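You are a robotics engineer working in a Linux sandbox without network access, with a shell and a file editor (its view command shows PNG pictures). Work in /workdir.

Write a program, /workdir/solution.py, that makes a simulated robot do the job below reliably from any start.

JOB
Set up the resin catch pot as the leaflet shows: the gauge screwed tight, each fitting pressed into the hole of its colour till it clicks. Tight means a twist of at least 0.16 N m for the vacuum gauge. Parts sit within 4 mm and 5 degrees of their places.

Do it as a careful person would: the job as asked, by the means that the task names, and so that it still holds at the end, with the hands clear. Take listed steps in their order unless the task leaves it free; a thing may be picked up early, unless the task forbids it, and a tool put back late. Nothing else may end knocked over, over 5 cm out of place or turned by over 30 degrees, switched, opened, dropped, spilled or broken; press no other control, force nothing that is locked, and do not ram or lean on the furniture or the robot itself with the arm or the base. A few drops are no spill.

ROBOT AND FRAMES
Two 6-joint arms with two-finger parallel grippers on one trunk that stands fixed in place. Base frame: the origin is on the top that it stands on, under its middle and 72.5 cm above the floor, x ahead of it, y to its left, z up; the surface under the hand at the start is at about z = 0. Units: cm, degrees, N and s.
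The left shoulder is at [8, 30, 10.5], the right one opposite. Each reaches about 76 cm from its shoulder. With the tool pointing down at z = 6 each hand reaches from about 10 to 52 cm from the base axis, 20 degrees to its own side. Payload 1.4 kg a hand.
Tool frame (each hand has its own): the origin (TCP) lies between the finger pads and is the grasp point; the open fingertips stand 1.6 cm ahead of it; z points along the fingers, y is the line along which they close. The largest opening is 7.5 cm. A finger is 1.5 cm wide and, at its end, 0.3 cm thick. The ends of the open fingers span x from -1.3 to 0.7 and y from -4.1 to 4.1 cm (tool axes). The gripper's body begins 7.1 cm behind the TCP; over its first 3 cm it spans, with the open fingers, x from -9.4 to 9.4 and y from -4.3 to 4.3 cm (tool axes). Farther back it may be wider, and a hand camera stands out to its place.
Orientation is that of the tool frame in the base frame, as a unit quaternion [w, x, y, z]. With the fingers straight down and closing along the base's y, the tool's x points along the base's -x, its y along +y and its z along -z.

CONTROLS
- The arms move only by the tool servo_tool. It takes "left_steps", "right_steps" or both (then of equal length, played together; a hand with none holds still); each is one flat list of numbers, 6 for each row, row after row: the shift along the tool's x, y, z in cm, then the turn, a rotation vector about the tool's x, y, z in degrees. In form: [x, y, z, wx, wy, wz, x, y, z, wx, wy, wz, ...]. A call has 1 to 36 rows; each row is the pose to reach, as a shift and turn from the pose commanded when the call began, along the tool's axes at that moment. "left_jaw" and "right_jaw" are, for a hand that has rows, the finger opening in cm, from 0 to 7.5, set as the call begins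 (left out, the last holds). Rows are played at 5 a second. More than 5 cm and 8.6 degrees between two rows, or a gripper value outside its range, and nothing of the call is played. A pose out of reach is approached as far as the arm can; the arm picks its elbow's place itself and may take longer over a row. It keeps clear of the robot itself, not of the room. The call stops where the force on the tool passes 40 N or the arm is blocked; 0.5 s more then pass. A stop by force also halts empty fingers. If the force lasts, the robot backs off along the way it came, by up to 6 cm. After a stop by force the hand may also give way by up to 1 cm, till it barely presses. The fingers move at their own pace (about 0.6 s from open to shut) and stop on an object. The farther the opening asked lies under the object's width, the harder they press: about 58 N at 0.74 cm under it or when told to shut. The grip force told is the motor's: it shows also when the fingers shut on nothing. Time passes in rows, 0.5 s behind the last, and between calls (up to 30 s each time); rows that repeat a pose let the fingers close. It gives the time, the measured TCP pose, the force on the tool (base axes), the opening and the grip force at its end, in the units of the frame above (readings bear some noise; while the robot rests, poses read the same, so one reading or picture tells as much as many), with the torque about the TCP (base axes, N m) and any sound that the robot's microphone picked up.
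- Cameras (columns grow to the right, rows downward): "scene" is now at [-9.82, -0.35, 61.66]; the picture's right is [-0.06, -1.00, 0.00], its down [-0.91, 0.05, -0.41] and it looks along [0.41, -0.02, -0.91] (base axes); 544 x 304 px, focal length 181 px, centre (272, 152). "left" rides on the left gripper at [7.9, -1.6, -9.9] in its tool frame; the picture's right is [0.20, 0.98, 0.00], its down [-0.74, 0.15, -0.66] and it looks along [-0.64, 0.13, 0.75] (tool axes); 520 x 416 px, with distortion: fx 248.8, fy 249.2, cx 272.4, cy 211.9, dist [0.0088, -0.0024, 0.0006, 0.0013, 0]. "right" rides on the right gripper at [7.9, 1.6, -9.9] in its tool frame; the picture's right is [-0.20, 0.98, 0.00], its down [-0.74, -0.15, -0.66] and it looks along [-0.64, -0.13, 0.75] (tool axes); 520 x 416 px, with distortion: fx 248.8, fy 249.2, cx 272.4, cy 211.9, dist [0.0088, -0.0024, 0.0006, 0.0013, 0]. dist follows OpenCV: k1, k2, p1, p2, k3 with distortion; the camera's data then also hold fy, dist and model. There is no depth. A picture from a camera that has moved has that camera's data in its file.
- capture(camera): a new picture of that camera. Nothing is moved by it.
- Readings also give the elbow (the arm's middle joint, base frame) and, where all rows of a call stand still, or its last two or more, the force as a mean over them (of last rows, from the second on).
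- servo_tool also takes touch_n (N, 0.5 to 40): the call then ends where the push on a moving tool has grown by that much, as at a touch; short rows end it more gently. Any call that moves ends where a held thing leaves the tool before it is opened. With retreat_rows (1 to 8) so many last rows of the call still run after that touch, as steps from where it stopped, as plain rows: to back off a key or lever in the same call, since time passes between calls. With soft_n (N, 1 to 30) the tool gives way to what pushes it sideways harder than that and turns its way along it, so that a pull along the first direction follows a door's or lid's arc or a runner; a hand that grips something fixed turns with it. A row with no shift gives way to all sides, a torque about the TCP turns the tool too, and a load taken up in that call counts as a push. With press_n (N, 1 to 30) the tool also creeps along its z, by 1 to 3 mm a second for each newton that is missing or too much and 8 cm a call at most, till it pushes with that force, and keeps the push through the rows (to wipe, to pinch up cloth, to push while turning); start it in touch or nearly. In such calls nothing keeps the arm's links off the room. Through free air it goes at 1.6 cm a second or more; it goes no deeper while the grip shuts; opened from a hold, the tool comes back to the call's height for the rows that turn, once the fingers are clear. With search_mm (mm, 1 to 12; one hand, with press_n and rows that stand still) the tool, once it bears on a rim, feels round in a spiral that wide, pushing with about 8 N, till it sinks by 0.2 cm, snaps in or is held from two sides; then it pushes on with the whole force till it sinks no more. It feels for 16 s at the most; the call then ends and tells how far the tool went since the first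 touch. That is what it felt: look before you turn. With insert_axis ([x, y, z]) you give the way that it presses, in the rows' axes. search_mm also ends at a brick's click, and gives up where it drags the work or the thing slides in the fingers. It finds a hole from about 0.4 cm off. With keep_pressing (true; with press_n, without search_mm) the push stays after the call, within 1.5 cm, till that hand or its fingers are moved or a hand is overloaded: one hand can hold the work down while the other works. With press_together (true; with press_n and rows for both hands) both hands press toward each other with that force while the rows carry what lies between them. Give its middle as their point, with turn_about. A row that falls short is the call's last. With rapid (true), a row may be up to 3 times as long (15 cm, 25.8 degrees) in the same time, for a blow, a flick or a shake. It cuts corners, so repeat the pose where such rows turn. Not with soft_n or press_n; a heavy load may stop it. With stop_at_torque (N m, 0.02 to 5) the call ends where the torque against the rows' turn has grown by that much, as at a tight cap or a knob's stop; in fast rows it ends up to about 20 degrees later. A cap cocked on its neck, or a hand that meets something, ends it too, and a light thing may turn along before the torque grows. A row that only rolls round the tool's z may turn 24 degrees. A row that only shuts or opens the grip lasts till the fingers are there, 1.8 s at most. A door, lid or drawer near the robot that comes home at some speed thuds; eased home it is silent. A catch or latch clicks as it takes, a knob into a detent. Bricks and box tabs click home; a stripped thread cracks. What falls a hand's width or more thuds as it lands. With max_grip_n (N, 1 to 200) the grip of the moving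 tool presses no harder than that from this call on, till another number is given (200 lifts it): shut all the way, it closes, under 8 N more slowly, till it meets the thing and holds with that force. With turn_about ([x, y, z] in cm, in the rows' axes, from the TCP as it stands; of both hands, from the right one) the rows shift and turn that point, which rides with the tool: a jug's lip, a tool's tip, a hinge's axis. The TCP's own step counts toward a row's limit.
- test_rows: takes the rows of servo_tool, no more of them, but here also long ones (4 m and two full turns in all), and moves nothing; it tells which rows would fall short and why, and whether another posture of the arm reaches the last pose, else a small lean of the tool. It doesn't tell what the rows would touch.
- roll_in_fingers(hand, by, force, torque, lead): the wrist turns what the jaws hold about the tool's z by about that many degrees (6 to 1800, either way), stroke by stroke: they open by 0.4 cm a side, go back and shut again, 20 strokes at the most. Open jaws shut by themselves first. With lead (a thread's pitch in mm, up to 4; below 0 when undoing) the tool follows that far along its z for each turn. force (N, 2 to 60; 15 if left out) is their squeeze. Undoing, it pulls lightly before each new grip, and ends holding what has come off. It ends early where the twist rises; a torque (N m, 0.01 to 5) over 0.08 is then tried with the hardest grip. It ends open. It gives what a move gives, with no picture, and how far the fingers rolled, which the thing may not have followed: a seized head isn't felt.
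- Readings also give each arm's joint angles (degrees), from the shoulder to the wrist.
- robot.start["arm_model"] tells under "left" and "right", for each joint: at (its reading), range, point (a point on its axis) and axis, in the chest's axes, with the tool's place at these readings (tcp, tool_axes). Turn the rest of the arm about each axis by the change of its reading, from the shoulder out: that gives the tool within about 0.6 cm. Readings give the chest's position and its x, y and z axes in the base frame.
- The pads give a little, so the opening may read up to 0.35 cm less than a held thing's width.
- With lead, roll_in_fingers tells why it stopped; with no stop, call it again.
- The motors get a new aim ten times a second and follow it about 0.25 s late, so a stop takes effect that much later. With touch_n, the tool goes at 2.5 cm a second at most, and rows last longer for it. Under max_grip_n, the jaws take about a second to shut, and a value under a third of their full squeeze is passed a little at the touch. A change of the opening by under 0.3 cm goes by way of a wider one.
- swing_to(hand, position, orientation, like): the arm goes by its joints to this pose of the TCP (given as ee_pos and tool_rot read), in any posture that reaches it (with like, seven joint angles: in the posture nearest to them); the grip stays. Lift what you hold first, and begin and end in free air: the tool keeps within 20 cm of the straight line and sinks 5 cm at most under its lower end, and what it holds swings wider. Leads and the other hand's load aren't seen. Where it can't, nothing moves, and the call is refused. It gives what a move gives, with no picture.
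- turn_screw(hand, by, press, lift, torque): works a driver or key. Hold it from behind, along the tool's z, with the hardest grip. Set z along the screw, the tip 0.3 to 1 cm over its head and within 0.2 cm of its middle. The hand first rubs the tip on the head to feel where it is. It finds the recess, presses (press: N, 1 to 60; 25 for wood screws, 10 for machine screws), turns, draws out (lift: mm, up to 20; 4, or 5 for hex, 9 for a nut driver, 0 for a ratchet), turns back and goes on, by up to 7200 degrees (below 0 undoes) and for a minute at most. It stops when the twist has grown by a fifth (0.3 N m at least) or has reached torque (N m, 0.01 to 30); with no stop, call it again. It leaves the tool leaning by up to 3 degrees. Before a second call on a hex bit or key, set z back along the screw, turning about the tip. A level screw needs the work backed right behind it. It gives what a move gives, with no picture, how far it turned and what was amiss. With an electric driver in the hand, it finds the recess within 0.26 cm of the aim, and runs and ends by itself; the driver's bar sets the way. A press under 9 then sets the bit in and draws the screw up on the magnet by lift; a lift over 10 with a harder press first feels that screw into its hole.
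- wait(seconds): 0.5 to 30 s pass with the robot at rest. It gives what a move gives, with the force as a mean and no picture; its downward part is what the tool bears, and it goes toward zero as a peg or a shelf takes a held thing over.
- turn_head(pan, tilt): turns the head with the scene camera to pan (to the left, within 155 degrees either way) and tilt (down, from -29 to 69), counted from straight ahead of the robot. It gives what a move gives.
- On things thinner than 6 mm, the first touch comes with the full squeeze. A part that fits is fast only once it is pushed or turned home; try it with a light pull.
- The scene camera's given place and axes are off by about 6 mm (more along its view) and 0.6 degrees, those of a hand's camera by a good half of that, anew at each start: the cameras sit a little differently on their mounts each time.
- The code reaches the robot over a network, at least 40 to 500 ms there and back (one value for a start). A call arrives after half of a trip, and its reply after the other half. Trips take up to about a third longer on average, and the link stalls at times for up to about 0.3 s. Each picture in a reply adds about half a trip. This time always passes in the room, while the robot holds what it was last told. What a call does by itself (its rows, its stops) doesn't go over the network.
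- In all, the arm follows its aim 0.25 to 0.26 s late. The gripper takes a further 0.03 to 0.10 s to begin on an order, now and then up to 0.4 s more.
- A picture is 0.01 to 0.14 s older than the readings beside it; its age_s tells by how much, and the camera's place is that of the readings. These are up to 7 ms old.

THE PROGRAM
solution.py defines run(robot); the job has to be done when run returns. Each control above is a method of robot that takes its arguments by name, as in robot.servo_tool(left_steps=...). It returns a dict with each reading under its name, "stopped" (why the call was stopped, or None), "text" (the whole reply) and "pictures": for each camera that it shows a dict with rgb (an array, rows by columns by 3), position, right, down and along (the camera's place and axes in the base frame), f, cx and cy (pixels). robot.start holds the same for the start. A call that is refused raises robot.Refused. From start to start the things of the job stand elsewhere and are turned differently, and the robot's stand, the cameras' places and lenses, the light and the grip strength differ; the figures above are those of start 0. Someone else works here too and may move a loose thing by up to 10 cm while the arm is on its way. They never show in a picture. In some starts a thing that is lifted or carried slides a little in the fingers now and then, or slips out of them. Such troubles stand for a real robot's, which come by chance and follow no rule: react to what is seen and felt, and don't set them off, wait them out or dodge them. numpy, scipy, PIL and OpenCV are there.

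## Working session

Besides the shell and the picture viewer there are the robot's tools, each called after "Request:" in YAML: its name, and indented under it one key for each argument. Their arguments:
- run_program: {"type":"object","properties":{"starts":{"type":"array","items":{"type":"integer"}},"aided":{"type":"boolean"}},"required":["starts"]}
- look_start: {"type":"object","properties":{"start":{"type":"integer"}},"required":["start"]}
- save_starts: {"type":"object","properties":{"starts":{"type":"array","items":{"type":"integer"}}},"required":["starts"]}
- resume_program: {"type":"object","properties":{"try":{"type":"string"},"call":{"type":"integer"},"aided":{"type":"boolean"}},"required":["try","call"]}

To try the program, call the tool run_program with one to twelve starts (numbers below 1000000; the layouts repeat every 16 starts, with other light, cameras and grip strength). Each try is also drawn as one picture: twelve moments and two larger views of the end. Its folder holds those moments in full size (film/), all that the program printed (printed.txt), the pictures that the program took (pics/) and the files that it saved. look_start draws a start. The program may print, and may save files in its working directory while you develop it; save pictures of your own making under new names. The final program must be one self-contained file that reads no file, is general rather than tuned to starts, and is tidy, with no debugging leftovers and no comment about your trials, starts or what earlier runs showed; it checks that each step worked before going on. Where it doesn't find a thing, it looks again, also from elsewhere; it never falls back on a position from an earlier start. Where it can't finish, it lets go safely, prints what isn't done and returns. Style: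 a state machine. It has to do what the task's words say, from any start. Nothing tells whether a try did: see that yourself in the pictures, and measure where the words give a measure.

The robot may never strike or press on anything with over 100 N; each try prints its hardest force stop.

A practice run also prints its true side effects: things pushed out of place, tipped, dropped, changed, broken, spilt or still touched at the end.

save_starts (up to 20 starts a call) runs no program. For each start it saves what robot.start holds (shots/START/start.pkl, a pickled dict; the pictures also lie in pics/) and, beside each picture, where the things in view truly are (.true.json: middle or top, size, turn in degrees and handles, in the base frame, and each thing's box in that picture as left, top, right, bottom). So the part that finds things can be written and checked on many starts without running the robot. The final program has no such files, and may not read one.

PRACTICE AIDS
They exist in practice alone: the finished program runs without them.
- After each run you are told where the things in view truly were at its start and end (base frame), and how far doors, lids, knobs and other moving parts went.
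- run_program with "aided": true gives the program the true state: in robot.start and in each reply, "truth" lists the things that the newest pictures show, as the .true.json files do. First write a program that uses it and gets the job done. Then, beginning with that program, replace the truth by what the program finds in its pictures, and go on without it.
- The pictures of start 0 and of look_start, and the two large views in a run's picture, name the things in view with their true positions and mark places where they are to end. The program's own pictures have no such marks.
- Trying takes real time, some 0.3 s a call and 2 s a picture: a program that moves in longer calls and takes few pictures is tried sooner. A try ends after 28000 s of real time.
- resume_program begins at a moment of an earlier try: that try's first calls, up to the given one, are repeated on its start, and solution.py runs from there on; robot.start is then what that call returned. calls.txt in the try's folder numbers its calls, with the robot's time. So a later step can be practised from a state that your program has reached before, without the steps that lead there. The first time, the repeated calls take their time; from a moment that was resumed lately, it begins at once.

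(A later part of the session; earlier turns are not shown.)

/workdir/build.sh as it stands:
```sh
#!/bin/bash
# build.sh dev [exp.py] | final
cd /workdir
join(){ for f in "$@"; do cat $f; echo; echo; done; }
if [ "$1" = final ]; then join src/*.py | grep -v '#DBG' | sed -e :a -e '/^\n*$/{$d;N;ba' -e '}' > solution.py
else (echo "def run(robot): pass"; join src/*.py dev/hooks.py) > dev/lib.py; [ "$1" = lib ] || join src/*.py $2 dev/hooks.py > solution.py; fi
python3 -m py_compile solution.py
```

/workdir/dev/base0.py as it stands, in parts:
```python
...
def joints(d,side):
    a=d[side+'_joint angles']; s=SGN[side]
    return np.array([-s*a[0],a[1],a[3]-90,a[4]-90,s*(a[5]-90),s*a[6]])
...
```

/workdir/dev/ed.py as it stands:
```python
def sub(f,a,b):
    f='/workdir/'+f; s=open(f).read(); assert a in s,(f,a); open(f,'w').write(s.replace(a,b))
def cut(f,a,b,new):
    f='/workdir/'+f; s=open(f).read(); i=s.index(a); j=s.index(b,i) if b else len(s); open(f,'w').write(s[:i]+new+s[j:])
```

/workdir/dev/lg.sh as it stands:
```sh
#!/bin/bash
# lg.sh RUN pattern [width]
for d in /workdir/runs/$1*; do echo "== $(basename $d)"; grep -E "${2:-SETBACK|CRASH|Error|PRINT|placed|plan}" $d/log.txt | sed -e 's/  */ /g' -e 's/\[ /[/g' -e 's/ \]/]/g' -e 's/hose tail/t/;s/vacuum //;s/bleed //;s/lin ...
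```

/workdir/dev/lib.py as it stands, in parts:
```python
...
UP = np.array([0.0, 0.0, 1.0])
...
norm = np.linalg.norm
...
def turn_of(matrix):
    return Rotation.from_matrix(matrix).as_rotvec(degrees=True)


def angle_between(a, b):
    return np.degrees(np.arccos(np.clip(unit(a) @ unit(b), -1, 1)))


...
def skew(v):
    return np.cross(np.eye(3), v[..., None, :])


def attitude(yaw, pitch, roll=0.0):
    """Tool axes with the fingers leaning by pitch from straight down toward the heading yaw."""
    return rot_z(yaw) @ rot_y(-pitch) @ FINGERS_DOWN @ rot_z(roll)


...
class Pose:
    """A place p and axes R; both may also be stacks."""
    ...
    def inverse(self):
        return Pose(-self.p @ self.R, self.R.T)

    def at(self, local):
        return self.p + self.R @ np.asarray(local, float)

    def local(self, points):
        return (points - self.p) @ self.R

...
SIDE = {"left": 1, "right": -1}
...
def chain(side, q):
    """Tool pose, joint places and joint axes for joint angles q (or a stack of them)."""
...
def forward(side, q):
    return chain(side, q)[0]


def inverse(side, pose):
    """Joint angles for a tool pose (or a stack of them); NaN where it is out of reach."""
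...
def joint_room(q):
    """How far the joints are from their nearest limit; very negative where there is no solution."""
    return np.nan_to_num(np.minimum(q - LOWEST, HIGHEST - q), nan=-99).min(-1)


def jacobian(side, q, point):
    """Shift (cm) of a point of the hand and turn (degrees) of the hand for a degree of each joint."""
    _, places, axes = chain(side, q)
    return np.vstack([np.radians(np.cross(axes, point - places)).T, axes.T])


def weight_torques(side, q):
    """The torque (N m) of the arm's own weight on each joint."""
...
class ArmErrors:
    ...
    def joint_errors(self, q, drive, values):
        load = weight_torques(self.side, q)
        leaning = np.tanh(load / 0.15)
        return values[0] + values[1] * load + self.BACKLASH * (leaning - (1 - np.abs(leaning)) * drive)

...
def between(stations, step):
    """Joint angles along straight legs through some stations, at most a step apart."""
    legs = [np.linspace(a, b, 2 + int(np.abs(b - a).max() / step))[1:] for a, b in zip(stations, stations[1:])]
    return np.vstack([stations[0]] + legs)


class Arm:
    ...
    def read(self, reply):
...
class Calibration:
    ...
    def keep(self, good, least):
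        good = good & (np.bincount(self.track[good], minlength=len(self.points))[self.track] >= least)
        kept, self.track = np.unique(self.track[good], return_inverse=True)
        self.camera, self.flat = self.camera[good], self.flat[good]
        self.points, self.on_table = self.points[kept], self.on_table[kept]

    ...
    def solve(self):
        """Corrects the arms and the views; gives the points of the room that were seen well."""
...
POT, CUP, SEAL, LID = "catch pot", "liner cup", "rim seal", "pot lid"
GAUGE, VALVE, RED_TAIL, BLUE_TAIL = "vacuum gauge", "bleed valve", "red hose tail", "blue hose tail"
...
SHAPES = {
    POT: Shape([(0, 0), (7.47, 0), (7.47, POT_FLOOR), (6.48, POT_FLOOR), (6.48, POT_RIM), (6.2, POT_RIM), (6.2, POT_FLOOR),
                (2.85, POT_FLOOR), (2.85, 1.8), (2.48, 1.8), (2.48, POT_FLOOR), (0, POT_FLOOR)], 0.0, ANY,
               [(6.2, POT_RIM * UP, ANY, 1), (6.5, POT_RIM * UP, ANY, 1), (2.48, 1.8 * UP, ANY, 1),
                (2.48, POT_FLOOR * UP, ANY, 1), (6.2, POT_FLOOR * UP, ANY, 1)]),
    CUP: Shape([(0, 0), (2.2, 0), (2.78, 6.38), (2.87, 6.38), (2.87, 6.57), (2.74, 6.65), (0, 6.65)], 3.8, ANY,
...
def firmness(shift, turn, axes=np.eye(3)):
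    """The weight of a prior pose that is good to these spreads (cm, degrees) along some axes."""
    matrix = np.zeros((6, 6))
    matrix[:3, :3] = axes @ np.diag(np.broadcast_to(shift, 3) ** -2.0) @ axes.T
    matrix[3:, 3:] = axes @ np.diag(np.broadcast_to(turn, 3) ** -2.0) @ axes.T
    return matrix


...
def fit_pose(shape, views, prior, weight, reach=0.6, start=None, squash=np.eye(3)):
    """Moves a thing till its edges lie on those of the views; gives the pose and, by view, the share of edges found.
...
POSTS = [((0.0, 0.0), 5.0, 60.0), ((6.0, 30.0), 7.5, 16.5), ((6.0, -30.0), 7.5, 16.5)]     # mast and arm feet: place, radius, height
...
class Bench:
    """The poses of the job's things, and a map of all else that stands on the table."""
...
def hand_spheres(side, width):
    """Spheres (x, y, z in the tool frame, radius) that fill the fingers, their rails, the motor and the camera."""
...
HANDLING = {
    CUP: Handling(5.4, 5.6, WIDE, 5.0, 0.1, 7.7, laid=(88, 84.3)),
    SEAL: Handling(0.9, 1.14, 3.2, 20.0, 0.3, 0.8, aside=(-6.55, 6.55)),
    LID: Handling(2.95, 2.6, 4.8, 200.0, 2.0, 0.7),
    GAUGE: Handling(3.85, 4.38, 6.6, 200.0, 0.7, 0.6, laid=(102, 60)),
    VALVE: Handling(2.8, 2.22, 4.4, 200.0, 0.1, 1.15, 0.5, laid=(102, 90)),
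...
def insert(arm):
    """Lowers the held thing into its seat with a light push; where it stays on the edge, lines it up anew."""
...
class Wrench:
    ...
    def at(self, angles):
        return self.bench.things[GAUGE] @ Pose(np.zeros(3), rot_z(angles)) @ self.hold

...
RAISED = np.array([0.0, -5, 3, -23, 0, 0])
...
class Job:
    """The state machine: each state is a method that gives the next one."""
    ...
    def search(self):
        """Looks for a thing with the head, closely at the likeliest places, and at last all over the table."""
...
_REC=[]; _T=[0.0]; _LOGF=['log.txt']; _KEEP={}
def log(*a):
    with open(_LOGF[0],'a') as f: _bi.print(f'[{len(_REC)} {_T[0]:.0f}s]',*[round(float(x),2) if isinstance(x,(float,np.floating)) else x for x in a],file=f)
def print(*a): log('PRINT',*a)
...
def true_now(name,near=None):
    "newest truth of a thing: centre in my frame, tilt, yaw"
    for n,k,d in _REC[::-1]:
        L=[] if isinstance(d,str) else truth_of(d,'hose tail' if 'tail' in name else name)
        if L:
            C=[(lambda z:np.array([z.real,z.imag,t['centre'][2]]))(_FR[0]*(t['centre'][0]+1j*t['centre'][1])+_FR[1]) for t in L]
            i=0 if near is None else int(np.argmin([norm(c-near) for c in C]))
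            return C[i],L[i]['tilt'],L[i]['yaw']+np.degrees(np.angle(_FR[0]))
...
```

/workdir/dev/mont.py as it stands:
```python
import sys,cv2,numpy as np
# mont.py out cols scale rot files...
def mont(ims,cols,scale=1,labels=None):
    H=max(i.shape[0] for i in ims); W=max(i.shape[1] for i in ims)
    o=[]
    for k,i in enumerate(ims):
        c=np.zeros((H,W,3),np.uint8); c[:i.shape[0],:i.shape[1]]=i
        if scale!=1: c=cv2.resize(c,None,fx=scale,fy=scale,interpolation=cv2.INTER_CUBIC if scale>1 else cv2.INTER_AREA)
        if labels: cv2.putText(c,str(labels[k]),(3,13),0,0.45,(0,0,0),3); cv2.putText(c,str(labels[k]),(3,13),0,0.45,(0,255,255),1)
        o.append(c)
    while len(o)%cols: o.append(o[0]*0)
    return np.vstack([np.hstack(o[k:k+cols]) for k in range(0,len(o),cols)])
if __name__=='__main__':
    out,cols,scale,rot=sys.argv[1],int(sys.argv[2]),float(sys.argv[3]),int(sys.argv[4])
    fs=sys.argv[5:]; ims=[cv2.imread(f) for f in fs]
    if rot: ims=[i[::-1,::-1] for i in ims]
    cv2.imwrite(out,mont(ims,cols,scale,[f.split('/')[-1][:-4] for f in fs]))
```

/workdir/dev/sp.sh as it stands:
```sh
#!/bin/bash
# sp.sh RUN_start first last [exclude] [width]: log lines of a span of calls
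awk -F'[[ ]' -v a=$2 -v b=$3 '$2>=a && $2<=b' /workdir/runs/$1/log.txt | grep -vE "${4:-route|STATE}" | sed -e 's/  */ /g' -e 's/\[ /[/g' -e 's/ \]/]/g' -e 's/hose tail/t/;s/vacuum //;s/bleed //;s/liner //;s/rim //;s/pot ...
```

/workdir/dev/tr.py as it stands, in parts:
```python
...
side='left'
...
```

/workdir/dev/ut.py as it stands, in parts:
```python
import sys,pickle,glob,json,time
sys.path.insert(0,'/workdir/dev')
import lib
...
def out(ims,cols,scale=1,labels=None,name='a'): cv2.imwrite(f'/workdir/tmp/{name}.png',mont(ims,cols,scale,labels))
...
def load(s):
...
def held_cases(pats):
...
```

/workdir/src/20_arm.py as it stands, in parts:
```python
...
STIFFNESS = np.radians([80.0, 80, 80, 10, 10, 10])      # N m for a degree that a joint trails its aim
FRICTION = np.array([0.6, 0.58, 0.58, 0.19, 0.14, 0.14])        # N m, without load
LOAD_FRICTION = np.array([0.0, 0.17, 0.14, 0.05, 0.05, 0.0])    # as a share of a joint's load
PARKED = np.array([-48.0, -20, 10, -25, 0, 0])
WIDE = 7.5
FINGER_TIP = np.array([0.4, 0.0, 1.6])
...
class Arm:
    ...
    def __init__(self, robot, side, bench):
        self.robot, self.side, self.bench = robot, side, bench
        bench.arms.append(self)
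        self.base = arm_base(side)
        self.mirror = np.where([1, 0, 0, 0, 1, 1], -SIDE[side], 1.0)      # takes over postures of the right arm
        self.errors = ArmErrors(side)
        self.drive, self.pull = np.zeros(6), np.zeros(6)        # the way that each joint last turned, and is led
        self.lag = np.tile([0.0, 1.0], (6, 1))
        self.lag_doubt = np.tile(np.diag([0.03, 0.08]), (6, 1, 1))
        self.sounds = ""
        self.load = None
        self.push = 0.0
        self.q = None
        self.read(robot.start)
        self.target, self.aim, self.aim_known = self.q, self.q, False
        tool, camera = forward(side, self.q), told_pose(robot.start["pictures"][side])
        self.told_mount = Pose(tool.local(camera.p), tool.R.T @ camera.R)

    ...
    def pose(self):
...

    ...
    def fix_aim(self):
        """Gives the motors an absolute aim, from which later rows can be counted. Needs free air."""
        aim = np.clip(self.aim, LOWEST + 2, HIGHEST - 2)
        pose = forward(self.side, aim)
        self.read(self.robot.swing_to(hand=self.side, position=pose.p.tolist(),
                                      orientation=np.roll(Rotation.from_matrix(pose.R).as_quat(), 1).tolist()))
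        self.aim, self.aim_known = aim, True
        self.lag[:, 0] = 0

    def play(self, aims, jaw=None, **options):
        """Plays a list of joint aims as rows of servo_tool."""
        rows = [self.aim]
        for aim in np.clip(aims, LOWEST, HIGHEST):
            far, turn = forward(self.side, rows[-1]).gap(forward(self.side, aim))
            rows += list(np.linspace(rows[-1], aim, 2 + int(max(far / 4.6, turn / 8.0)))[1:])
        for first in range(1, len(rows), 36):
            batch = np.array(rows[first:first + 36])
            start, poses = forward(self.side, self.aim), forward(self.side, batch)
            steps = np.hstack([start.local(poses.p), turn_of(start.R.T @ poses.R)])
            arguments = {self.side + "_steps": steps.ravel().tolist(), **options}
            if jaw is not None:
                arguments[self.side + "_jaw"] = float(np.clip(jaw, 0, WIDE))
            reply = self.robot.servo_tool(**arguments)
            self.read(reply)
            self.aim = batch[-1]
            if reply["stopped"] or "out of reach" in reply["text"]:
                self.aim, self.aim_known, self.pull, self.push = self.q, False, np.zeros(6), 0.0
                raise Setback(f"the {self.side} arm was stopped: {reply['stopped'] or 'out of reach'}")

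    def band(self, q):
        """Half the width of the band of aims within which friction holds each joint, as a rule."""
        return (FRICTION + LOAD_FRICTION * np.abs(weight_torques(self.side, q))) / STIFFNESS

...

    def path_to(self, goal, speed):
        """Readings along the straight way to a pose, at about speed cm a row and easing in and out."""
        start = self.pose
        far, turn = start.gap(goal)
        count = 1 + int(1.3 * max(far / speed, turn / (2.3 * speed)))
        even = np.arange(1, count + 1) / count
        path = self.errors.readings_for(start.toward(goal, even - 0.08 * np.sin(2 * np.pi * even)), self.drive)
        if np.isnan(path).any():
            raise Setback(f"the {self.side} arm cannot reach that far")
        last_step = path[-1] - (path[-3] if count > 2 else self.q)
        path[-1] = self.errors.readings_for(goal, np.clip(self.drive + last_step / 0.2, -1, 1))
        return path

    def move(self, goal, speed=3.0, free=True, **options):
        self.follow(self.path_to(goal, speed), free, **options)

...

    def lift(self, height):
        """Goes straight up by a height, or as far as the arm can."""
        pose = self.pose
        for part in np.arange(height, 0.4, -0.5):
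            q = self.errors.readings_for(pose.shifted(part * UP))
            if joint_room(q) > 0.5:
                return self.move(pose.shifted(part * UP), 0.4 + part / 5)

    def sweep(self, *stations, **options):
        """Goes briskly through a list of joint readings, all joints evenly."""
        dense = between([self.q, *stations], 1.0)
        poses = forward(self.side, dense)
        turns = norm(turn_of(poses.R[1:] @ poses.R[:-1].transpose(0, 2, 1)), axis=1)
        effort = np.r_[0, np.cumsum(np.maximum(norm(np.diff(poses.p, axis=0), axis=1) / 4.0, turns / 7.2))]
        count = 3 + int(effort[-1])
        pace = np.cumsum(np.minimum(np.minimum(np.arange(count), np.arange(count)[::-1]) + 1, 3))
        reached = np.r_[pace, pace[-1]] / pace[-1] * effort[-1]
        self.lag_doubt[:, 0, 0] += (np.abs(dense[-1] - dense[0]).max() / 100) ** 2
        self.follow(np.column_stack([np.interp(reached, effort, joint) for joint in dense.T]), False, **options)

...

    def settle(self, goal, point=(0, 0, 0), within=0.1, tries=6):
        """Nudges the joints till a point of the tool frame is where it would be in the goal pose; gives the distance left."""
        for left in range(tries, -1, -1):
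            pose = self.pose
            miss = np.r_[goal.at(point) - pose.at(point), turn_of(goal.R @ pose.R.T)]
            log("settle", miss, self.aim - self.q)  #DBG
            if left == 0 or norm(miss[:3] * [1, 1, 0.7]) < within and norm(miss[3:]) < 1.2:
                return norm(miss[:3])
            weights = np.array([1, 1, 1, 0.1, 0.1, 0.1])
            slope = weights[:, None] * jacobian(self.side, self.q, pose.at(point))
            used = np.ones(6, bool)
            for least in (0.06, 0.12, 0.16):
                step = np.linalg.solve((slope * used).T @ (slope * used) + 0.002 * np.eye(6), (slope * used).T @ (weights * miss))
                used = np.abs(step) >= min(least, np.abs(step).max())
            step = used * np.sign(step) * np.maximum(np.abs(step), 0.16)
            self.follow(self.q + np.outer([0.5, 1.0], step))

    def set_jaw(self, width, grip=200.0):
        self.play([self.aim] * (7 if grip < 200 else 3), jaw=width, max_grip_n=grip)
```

```bash
cd /workdir
python3 - <<'E'
import sys; sys.path.insert(0,'dev')
from ed import *
f='src/20_arm.py'
cut(f,'FRICTION = np','PARKED =','''FRICTION = np.array([0.53, 0.58, 0.58, 0.2, 0.165, 0.15])       # N m, without load
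LOAD_FRICTION = np.array([0.0, 0.17, 0.14, 0.0, 0.0, 0.0])      # as a share of a joint's load
SHOULDER = np.eye(6)[1]
''')
cut(f,'        self.drive, self.pull =','        self.sounds = ""','''        self.drive = np.zeros(6)        # the way that each joint last turned
''')
sub(f,'        self.lag[:, 0] = 0\n','')
sub(f,'''                self.aim, self.aim_known, self.pull, self.push = self.q, False, np.zeros(6), 0.0
''','''                for arm in self.bench.arms:
                    arm.aim, arm.target, arm.aim_known, arm.push = arm.q, arm.q, False, 0.0
''')
cut(f,'    def band(self, q):','    def path_to','''    def aim_for(self, q, ways, push):
        """The aim at which the joints, with the hand pushing down, are on the verge of turning these ways."""
        true = q + self.errors.joint_errors(q, 0.0, self.errors.values)
        point = forward(self.side, true).at(self.load.pose.p if self.load else FINGER_TIP)
        lifting = (HANDLING[self.load.name].weight if self.load else 0.0) - push
        own, outer = weight_torques(self.side, q), np.degrees(jacobian(self.side, true, point)[2]) * lifting / 100
        return q + (outer - 0.05 * own + ways * (FRICTION + LOAD_FRICTION * np.abs(outer - own))) / STIFFNESS

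    def follow(self, path, push=0.0, **options):
        """Takes the joints along a list of readings, to end pushing down with a force."""
        path = np.vstack([self.q, path])
        ways, aims, busy = np.zeros(6), [], np.ptp(path, axis=0) > 0.15
        for q, step, force in zip(path[1:], np.diff(path, axis=0), np.linspace(self.push, push, len(path))[1:]):
            ways = busy * np.clip(ways + step / 0.1, -1, 1)
            aims.append(self.aim_for(q, ways, force))
        self.target, self.push = path[-1], push
        self.play(aims + aims[-1:], **options)
        self.drive = np.where((path[-1] - path[len(path) // 2]) * ways > 0.6, ways, self.drive)
        _KEEP.setdefault("lag", []).append((self.side, self.q, self.aim, ways, self.q - path[0], True, len(path) - 1, self.load and self.load.name, path[-1], push, len(_REC)))  #DBG

''')
cut(f,'    def move(self','    def lift(self','''    def move(self, goal, speed):
        self.follow(self.path_to(goal, speed))

    def dip(self, depth, push=0.0):
        """Goes down by the shoulder alone, so that friction keeps the other joints, and with them the hand, in line."""
        turn = depth / -jacobian(self.side, self.q, self.pose.p)[2, 1]
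        shares = np.linspace(0, 1, 4 + int(abs(depth) / 0.25 + abs(push - self.push) / 4))[1:]
        self.follow(np.where(SHOULDER, self.q, self.target) + np.outer(shares * turn, SHOULDER), push)

    def press(self, force):
        self.dip(0.16, force)

    def relax(self):
        """Takes all push and twist off the hand where it is."""
        self.follow([self.q] * (2 + int(self.push / 6)))

''')
sub(f,'        self.lag_doubt[:, 0, 0] += (np.abs(dense[-1] - dense[0]).max() / 100) ** 2\n','')
sub(f,'for joint in dense.T]), False, **options)','for joint in dense.T]), **options)')
cut(f,'    def settle(self','    def set_jaw','''    def settle(self, goal, point=(0, 0, 0), within=(0.08, 0.08, 0.3), tries=6):
        """Nudges the joints till a point of the tool frame is where it would be in the goal pose; gives the distance left.

        The foot and the elbow move in jerks, so small corrections are left to the other joints.
        """
        weights, urge = np.array([1, 1, 1, 0.05, 0.05, 0.05]), np.zeros(6)
        for left in range(tries, -1, -1):
            pose, self.target = self.pose, self.q
            miss = np.r_[goal.at(point) - pose.at(point), turn_of(goal.R @ pose.R.T)]
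            log("settle", miss, self.aim - self.q)  #DBG
            if left == 0 or norm(miss[:3] / within) < 1 and norm(miss[3:]) < 1.6:
                return norm(miss[:3])
            slope = weights[:, None] * jacobian(self.side, self.q, pose.at(point))
            step = np.ones(6)
            for least in (0.0, [0.3, 0, 0.9, 0, 0, 0.6], 0.09):
                slope = slope * (np.abs(step) >= least)
                step = np.linalg.solve(slope.T @ slope + 1e-4 * np.eye(6), slope.T @ (weights * miss))
            before, ways = self.q, np.sign(step) * (np.abs(step) > 0.05)
            self.follow(before + np.outer([0.3, 0.7, 1.0], ways * (np.maximum(np.abs(step), 0.16) + np.maximum(ways * urge, 0))))
            urge = np.where(ways * (self.q - before) < 0.4 * np.abs(step), urge + 0.2 * ways, 0.0)

''')
E
cat > dev/e5.py <<'E'
def run(robot):
    import re
    job=Job(robot); rng=np.random.default_rng(0); out=_KEEP.setdefault('probe',[])
    for a in job.arms: a.sweep(RAISED,jaw=4); a.fix_aim(); a.sweep(PARKED*a.mirror)
    for a in job.arms:
        a.sweep(RAISED+[20,0,0,0,0,0]*a.mirror); n=0
        while n<220:
            p=np.array([rng.uniform(0,26),SIDE[a.side]*rng.uniform(-30,36),rng.uniform(2,16)]); q=inverse(a.side,Pose(p,attitude(rng.uniform(0,360),rng.uniform(-45,60))))
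            if joint_room(q)<3: continue
            n+=1; path=a.aim+(q-a.aim)*(1-np.linspace(1,0,37)[1:,None]**1.6); s,P=forward(a.side,a.aim),forward(a.side,path)
            try: t=robot._r.test_rows(**{a.side+'_steps':np.hstack([s.local(P.p),turn_of(s.R.T@P.R)]).ravel().tolist()})['text']
            except robot.Refused as e: t='REF '+str(e)
            out.append((a.side,path,t))
        a.sweep(PARKED*a.mirror)
E
./build.sh dev dev/e5.py
```

```text
(no output)
```

Request:
run_program:
  starts: [0]
  aided: true

```text
start 0: the program ran to its end; ended at 150 s after 450 calls; force stops 0; side effects: none; picture: runs/016_start0/film.png
truly, at the start (base frame, cm): catch pot middle [25.8, 16.4, 4.3], turned -88.0 degrees; liner cup middle [40.8, 11.1, 3.3], turned -144.0 degrees; rim seal middle [19.7, -2.7, 0.7], turned 24.0 degrees; pot lid middle [40.5, -2.1, 1.7], turned -88.0 degrees; vacuum gauge middle [34.7, -28.4, 2.4], turned -71.0 degrees; hose tail middle [47.7, -17.2, 2.3], turned -96.0 degrees; hose tail middle [13.3, -20.9, 2.3], turned -79.0 degrees; bleed valve middle [55.1, -21.6, 1.8], turned 9.0 degrees; fittings block middle [31.8, -17.5, 0.9], turned -90.0 degrees; balsa core block middle [31.8, -44.5, 1.0], turned -93.0 degrees; leaflet middle [59.5, 13.0, 13.3], turned -90.0 degrees; foam core block middle [20.8, -54.0, 1.0], turned -95.0 degrees; plywood hard point middle [9.8, -44.5, 1.0], turned -94.0 degrees; cover nut middle [22.8, 60.0, 1.2], turned -90.0 degrees; light cover middle [36.8, 66.0, 1.0], turned -90.0 degrees; plywood hard point middle [9.8, -54.0, 1.0], turned -86.0 degrees
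truly, at the end (base frame, cm): catch pot middle [25.8, 16.4, 4.3], turned -88.0 degrees; liner cup middle [40.8, 11.1, 3.3], turned -144.0 degrees; rim seal middle [19.7, -2.7, 0.7], turned 24.0 degrees; pot lid middle [40.5, -2.1, 1.7], turned -88.0 degrees; vacuum gauge middle [34.7, -28.4, 2.4], turned -71.0 degrees; hose tail middle [47.7, -17.2, 2.3], turned -96.0 degrees; hose tail middle [13.3, -20.9, 2.3], turned -79.0 degrees; bleed valve middle [55.1, -21.6, 1.8], turned 9.0 degrees; foam core block middle [20.8, -54.0, 1.0], turned -95.0 degrees; foam core block middle [20.8, -44.5, 1.0], turned -85.0 degrees; balsa core block middle [31.8, -54.0, 1.0], turned -87.0 degrees; balsa core block middle [31.8, -44.5, 1.0], turned -93.0 degrees; plywood hard point middle [9.8, -44.5, 1.0], turned -94.0 degrees; cover nut middle [22.8, 72.0, 1.2], turned -90.0 degrees; light cover middle [36.8, 66.0, 1.0], turned -90.0 degrees; fittings block middle [31.8, -17.5, 0.9], turned -90.0 degrees
```

```bash
cd /workdir && python3 - <<'E'
import pickle,re,collections
P=pickle.load(open('runs/016_start0/keep.pkl','rb'))['probe']
c=collections.Counter(re.sub(r'[-\d.]+','N',t)[:150] for s,p,t in P)
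for k,v in c.most_common(6): print(v,k)
print([t for s,p,t in P if 'meet' in t][0][:600])
E
```

```text
337 every row is in reach
7 right hand would fall short: row N, N, N, N, N, N, N, N, N, N, N (row N: the arm would meet the robot's body; short by N cm and N degrees; no clear po
6 left hand would fall short: row N, N, N, N, N, N, N, N (row N: the arm would meet the robot's body; short by N cm and N degrees; no clear posture reac
6 right hand would fall short: row N, N, N, N, N, N, N (row N: the arm would meet the robot's body; short by N cm and N degrees; no clear posture reache
4 left hand would fall short: row N, N, N, N, N, N, N, N, N (row N: the arm would meet the robot's body; short by N cm and N degrees; no clear posture r
4 left hand would fall short: row N, N, N, N, N, N, N, N, N, N, N (row N: the arm would meet the robot's body; short by N cm and N degrees; no clear pos
left hand would fall short: row 28, 29, 30, 31, 32, 33, 34, 35, 36 (row 28: the arm would meet the robot's body; short by 0.5 cm and 0.0 degrees; no clear posture reaches the last pose from here; it does with the tool turned by [-7.0, 13.0, -1.0] degrees about the base axes)
```

```bash
cd /workdir && cat > dev/t2.py <<'E'
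import sys,re; sys.path.insert(0,'/workdir/dev')
from ut import *
P=pickle.load(open('runs/016_start0/keep.pkl','rb'))['probe']
def parts(side,q):
    tool,places,axes=chain(side,q); S=hand_spheres(side,4.0)
    C=tool.p+S[:,:3]@tool.R.T; lab=['tip' if s[2]>-1.5 else 'finger' if s[2]>-6.5 else 'rail' if s[2]>-8 else 'motor' if s[0]<0 else 'cam' for s in S]
    L=[places[4]+o*axes[4] for o in (4,7)]+[places[3]+4*axes[4]]+[places[3]+s*(places[2]-places[3]) for s in np.arange(0,1.01,.1)]
    C=np.vstack([C,L]); r=np.r_[S[:,3],[3.6]*len(L)]; lab+=['wrist']*3+['fore']*11
    G={}
    for nm,(pl,ra,h) in zip(('mast','own' if side=='left' else 'ofoot','ofoot' if side=='left' else 'own'),POSTS): G[nm]=np.maximum(norm(C[:,:2]-pl,axis=1)-ra,C[:,2]-h)-r
    o='right' if side=='left' else 'left'; h,j,_=chain(o,PARKED*np.where([1,0,0,0,1,1],-SIDE[o],1.)); G['other']=KDTree(between([*j[1:5],h.p],1.)).query(C)[0]-6-r
    G['upper']=KDTree(between(places[1:3],1.)).query(C)[0]-4-r+99*(np.array(lab)=='fore')
    return {k:(v.min(),lab[v.argmin()],C[v.argmin()]) for k,v in G.items()}
B={};F={}
for side,path,t in P:
    if 'REF' in t: continue
    rows=[int(x) for x in re.search(r'row ([\d, ]+)',t).group(1).replace(',',' ').split()] if 'short' in t else []
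    if rows:
        g=parts(side,path[rows[0]-1]); k=min(g,key=lambda k:g[k][0]); why=re.search(r'row \d+: ([^;]*)',t).group(1)[-12:]
        B.setdefault((why,k,g[k][1]),[]).append(g[k][0])
    else:
        for k,v in parts(side,path[-1]).items(): F.setdefault((k,v[1]),[]).append(v[0])
np.set_printoptions(precision=1)
for k in sorted(B): print(k,len(B[k]),np.percentile(B[k],[0,50,100]),'free min',np.sort(F.get(k[1:],[]))[:3])
E
python3 dev/t2.py
```

```text
('he other arm', 'mast', 'fore') 6 [-3.9 -3.3 -1.7] free min [-8.  -7.5 -7.3]
('he other arm', 'ofoot', 'finger') 1 [-2.1 -2.1 -2.1] free min [-2.3  0.9  1.3]
('he other arm', 'other', 'cam') 1 [-2. -2. -2.] free min [2.9 4.2 4.5]
('he other arm', 'other', 'finger') 1 [-2.9 -2.9 -2.9] free min [-1.4 -0.7  1.8]
('he other arm', 'other', 'wrist') 6 [-3.7 -3.2 -1.8] free min [-3.3 -2.3 -1.6]
('he shoulder)', 'own', 'rail') 2 [1.  1.7 2.3] free min [-1.6 -1.6 -1.4]
("robot's body", 'mast', 'cam') 13 [-6.5 -4.7  0.1] free min [-5.7 -4.2 -3.9]
("robot's body", 'mast', 'finger') 3 [-5.2 -4.2 -3.1] free min [-2.9 -1.1 -1.1]
("robot's body", 'mast', 'fore') 10 [-7.5 -6.5 -0.6] free min [-8.  -7.5 -7.3]
("robot's body", 'mast', 'motor') 1 [-6.3 -6.3 -6.3] free min [13.9]
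("robot's body", 'mast', 'rail') 7 [-5.3 -3.3  2.3] free min [-4.5 -3.7 -3.7]
("robot's body", 'mast', 'tip') 2 [0.3 0.9 1.6] free min [1.5 3.6 7.9]
("robot's body", 'mast', 'wrist') 14 [-8.1 -6.6 -3.8] free min [-4.  -3.9 -3.9]
("robot's body", 'ofoot', 'cam') 1 [-1.6 -1.6 -1.6] free min [1.3 2.2 2.4]
("robot's body", 'ofoot', 'finger') 2 [-3.3 -1.9 -0.5] free min [-2.3  0.9  1.3]
("robot's body", 'own', 'cam') 9 [-3.6 -1.8 -1. ] free min [-2.  -1.4 -1.4]
("robot's body", 'own', 'finger') 2 [-1.8 -1.2 -0.5] free min [-1.2 -0.7 -0.3]
("robot's body", 'own', 'fore') 1 [3.1 3.1 3.1] free min [4.  5.8 6.3]
("robot's body", 'own', 'rail') 9 [-2.8 -0.   2.4] free min [-1.6 -1.6 -1.4]
("robot's body", 'own', 'tip') 1 [-1. -1. -1.] free min [-0.4  0.3  1.6]
("robot's body", 'upper', 'cam') 11 [-1.4 -1.1  1.2] free min [-0.9 -0.1  0.6]
```

```bash
cd /workdir && python3 - <<'E'
s=open('dev/t2.py').read()
s=s.replace("    return {k:","    G['sh']=norm(C-places[1],axis=1)-9-r+99*(np.array(lab)=='fore')\n    return {k:").replace("-4-r+99","-5-r+99")
s=s.replace("for k in sorted(B): print","for k in sorted(B):\n  if max(B[k])>-.3: print")
s=s.replace("        B.setdefault","        if g[k][0]>.3: print(side,k,g[k],path[rows[0]-1].round())\n        B.setdefault")
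open('dev/t2.py','w').write(s)
E
python3 dev/t2.py | sed 's/np.float64//' | cut -c1-150
```

```text
left mast ((2.302138336366417), 'rail', array([ 0.96,  9.15, 13.19])) [-124.  -18.   50.  -33.   24.  -79.]
left sh ((0.8212414553412999), 'rail', array([ 6.82, 17.26,  6.95])) [-52.  -5.  63. -43. -38.  63.]
right mast ((0.30464849967113483), 'tip', array([2.81, 4.66, 2.81])) [ 75.  40.  -7. -17.  30. -59.]
right sh ((0.32922340237551073), 'finger', array([  0.64, -19.42,  13.65])) [123. -32.  45. -16. -16.  83.]
('he shoulder)', 'sh', 'finger') 1 [0.3 0.3 0.3] free min [-4.2 -3.9 -3.8]
("robot's body", 'mast', 'cam') 13 [-6.5 -4.7  0.1] free min [-5.7 -4.2 -3.9]
("robot's body", 'mast', 'rail') 7 [-5.3 -3.3  2.3] free min [-4.5 -3.7 -3.7]
("robot's body", 'mast', 'tip') 1 [0.3 0.3 0.3] free min [1.5 3.6 7.9]
("robot's body", 'sh', 'cam') 15 [-5.2 -2.9  0.3] free min [-4.4 -4.4 -3.8]
("robot's body", 'sh', 'rail') 8 [-4.6 -2.1  0.8] free min [-4.1 -3.6 -2.9]
("robot's body", 'upper', 'cam') 5 [-2.3 -1.6  0.2] free min [-1.9 -1.1 -0.4]
```

```bash
cd /workdir && for s in 2 9; do dev/lg.sh 015_start$s 'placed vac|turn|skew' 175 | sed -e 's/\] \[.*|/] |/' | sed -n '2p;8,20p'; done; dev/lg.sh 015 'press|snap' 110 | grep -A1 snap | grep press
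```

```text
[159 285s] placed gauge | TRUE [0. 0. 0.] tilt 0 yaw -154 sup -28
[242 454s] turn [0.17 0.22 0.19 0.15 0.21 0.22 0.28] | TRUE [0. 0. -0.3] tilt 0 yaw 31 sup -29
[254 478s] turn [0.22 0.24 0.25 0.2 0.17 0.2 0.27] | TRUE [0. 0. -0.4] tilt 0 yaw -118 sup -29
[260 493s] turn [0.34] | TRUE [0. 0. -0.4] tilt 0 yaw -139 sup -29
[263 496s] skew 0.44 | TRUE [-0. -0.2 -0.01] tilt 0 yaw -1 sup -28
[297 446s] placed gauge | TRUE [0. 0. 0.] tilt 0 yaw 58 sup -127
[374 589s] turn [0.12 0.13 0.15 0.09 0.12 0.12 0.09] | TRUE [0. 0. -0.3] tilt 0 yaw -124 sup -127
[386 612s] turn [0.11 0.18 0.11 0.09 0.1 0.14 0.09] | TRUE [0. 0. -0.4] tilt 0 yaw 86 sup -127
[392 626s] turn [0.34] | TRUE [0. 0. -0.4] tilt 0 yaw 66 sup -127
[395 629s] skew 0.65 | TRUE [-0.2 0.2 -0.01] tilt 0 yaw 0 sup -127
[348 640s] press 14 [-0.13 0.12 -0.12] [0.9 -1.9 16.8] | TRUE [0.07 0.1 0.] tilt 3 yaw 113 sup -29
[376 686s] press 10 [0.01 -0.21 -0.07] [2.7 4.5 7.9] | TRUE [0.07 -0.08 0.] tilt 4 yaw 7 sup -29
[439 682s] press 14 [0.19 -0.12 -0.35] [2.8 -1.7 13.9] | TRUE [-0.03 -0.01 0.] tilt 2 yaw -102 sup -127
[531 803s] press 6 [-0.09 -0.12 -0.29] [1.2 2.8 5.8] | TRUE [0.01 -0.03 0.] tilt 3 yaw 31 sup -127
[573 862s] press 6 [0.22 -0.11 -0.05] [2.8 0.2 7.7] | TRUE [-0.08 0.12 0.] tilt 4 yaw -169 sup -127
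```

```bash
cd /workdir && ./build.sh lib && cat > dev/mkheld.py <<'E'
import sys; sys.path.insert(0,'/workdir/dev')
from ut import *
chains=[];last=None
for r,i,name,v,prior,t in held_cases(sys.argv[1:]):
    g=max(j for j,(n,k,d) in enumerate(v.rec) if k.get(v.side+'_jaw',1)==0)
    if (r,g)!=last: chains.append([]); last=(r,g)
    if len(chains[-1])<4:
        lib._REC[:]=v.rec; b=Bench(); b.balance=v.bench.balance; b.grid=b.grid[:1,:1].copy(); b.field=np.full((2,2,2),9.)
        for n in (GAUGE,LID):
            u=true_now(n)
            if u and n!=name: b.things[n]=Pose(u[0]-SHAPES[n].middle,np.eye(3))
        v.bench=b; del v.rec; chains[-1].append((r,i,name,v,prior,t))
pickle.dump(chains,open('/workdir/cache/held.pkl','wb')); print(Counter(c[0][2] for c in chains))
E
python3 dev/mkheld.py '014*' '015*'
cat > dev/t3.py <<'E'
import sys; sys.path.insert(0,'/workdir/dev')
from ut import *
C=pickle.load(open('/workdir/cache/held.pkl','rb'))
def weight(tool,pose,name,s0,sg,sy,rx,ry):
    y=tool.R[:,1]; cov=np.zeros((6,6)); cov[:3,:3]=s0**2*np.eye(3)+sg**2*np.outer(UP,UP)+sy**2*np.outer(y,y); cov[3:,3:]=rx**2*np.eye(3)+ry**2*np.outer(y,y)
    T=np.eye(6); T[:3,3:]=-np.radians(skew(tool.at([0,0,.5])-pose.p))
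    return T.T@np.linalg.inv(cov)@T
def old(v,prior,name): return fit_pose(SHAPES[name],[v],prior,firmness((0.1, 0.05, 0.1), (1.5, 3, 3), v.tool.R),.6)
def mk(*a,reach=.6): return lambda v,prior,name: fit_pose(SHAPES[name],[v],prior,weight(v.tool,prior,name,*a),reach)
M={'none':lambda v,p,n:(p,[1]),'old':old,'a':mk(.005,.1,.05,1,2),'b':mk(.003,.02,.02,.3,.5),'c':mk(.003,.01,.01,.15,.25)}
if __name__=='__main__':
  for names in ([GAUGE],[VALVE],[RED_TAIL,BLUE_TAIL]):
    for m,f in M.items():
        E=[]
        for c in C:
            if c[0][2] not in names: continue
            load=c[0][3].tool.inverse@c[0][4]
            for r,i,name,v,_,t in c[:3]:
                pose,sh=f(v,v.tool@load,name); load=v.tool.inverse@pose
                e=t[0]-pose.at(SHAPES[name].middle); E.append([norm(e[:2]),abs(e[2]),abs(t[1]-angle_between(pose.R[:,2],UP))])
        print(names[0][-5:],m,len(E),'xy,z,tilt med',np.median(E,0),'p85',np.percentile(E,85,0),'max',np.max(E,0))
E
export OMP_NUM_THREADS=1 OPENBLAS_NUM_THREADS=1; python3 dev/t3.py
```

```text
Counter({'pot lid': 14, 'liner cup': 9, 'rim seal': 9, 'vacuum gauge': 9, 'bleed valve': 6, 'blue hose tail': 5, 'red hose tail': 5})
gauge none 27 xy,z,tilt med [0.13 0.11 0.37] p85 [0.19 0.27 0.72] max [0.23 0.31 1.25]
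gauge old 27 xy,z,tilt med [0.17 0.1  0.82] p85 [1.05 0.24 6.07] max [1.16 0.38 8.17]
gauge a 27 xy,z,tilt med [0.11 0.12 0.57] p85 [0.18 0.24 0.91] max [0.23 0.28 1.87]
gauge b 27 xy,z,tilt med [0.11 0.14 0.63] p85 [0.17 0.22 0.94] max [0.23 0.26 2.11]
gauge c 27 xy,z,tilt med [0.11 0.11 0.57] p85 [0.18 0.22 0.9 ] max [0.23 0.27 2.25]
valve none 18 xy,z,tilt med [0.13 0.11 0.53] p85 [0.34 0.14 1.76] max [0.5  0.17 2.84]
valve old 18 xy,z,tilt med [0.18 0.11 0.94] p85 [0.23 0.22 1.95] max [0.26 0.35 2.41]
valve a 18 xy,z,tilt med [0.12 0.1  1.04] p85 [0.32 0.15 3.31] max [0.43 0.25 5.87]
valve b 18 xy,z,tilt med [0.13 0.1  0.75] p85 [0.32 0.14 2.23] max [0.46 0.22 2.73]
valve c 18 xy,z,tilt med [0.13 0.1  0.68] p85 [0.34 0.13 1.64] max [0.49 0.2  2.84]
 tail none 30 xy,z,tilt med [0.14 0.07 0.43] p85 [0.31 0.15 3.8 ] max [0.4  0.32 5.52]
 tail old 30 xy,z,tilt med [0.19 0.07 1.72] p85 [0.31 0.16 2.79] max [0.44 0.27 8.51]
 tail a 30 xy,z,tilt med [0.14 0.09 1.32] p85 [0.27 0.18 3.35] max [0.4  0.27 4.22]
 tail b 30 xy,z,tilt med [0.14 0.07 1.05] p85 [0.22 0.15 3.38] max [0.29 0.26 7.58]
 tail c 30 xy,z,tilt med [0.12 0.07 0.64] p85 [0.27 0.15 3.74] max [0.37 0.31 6.5 ]
```

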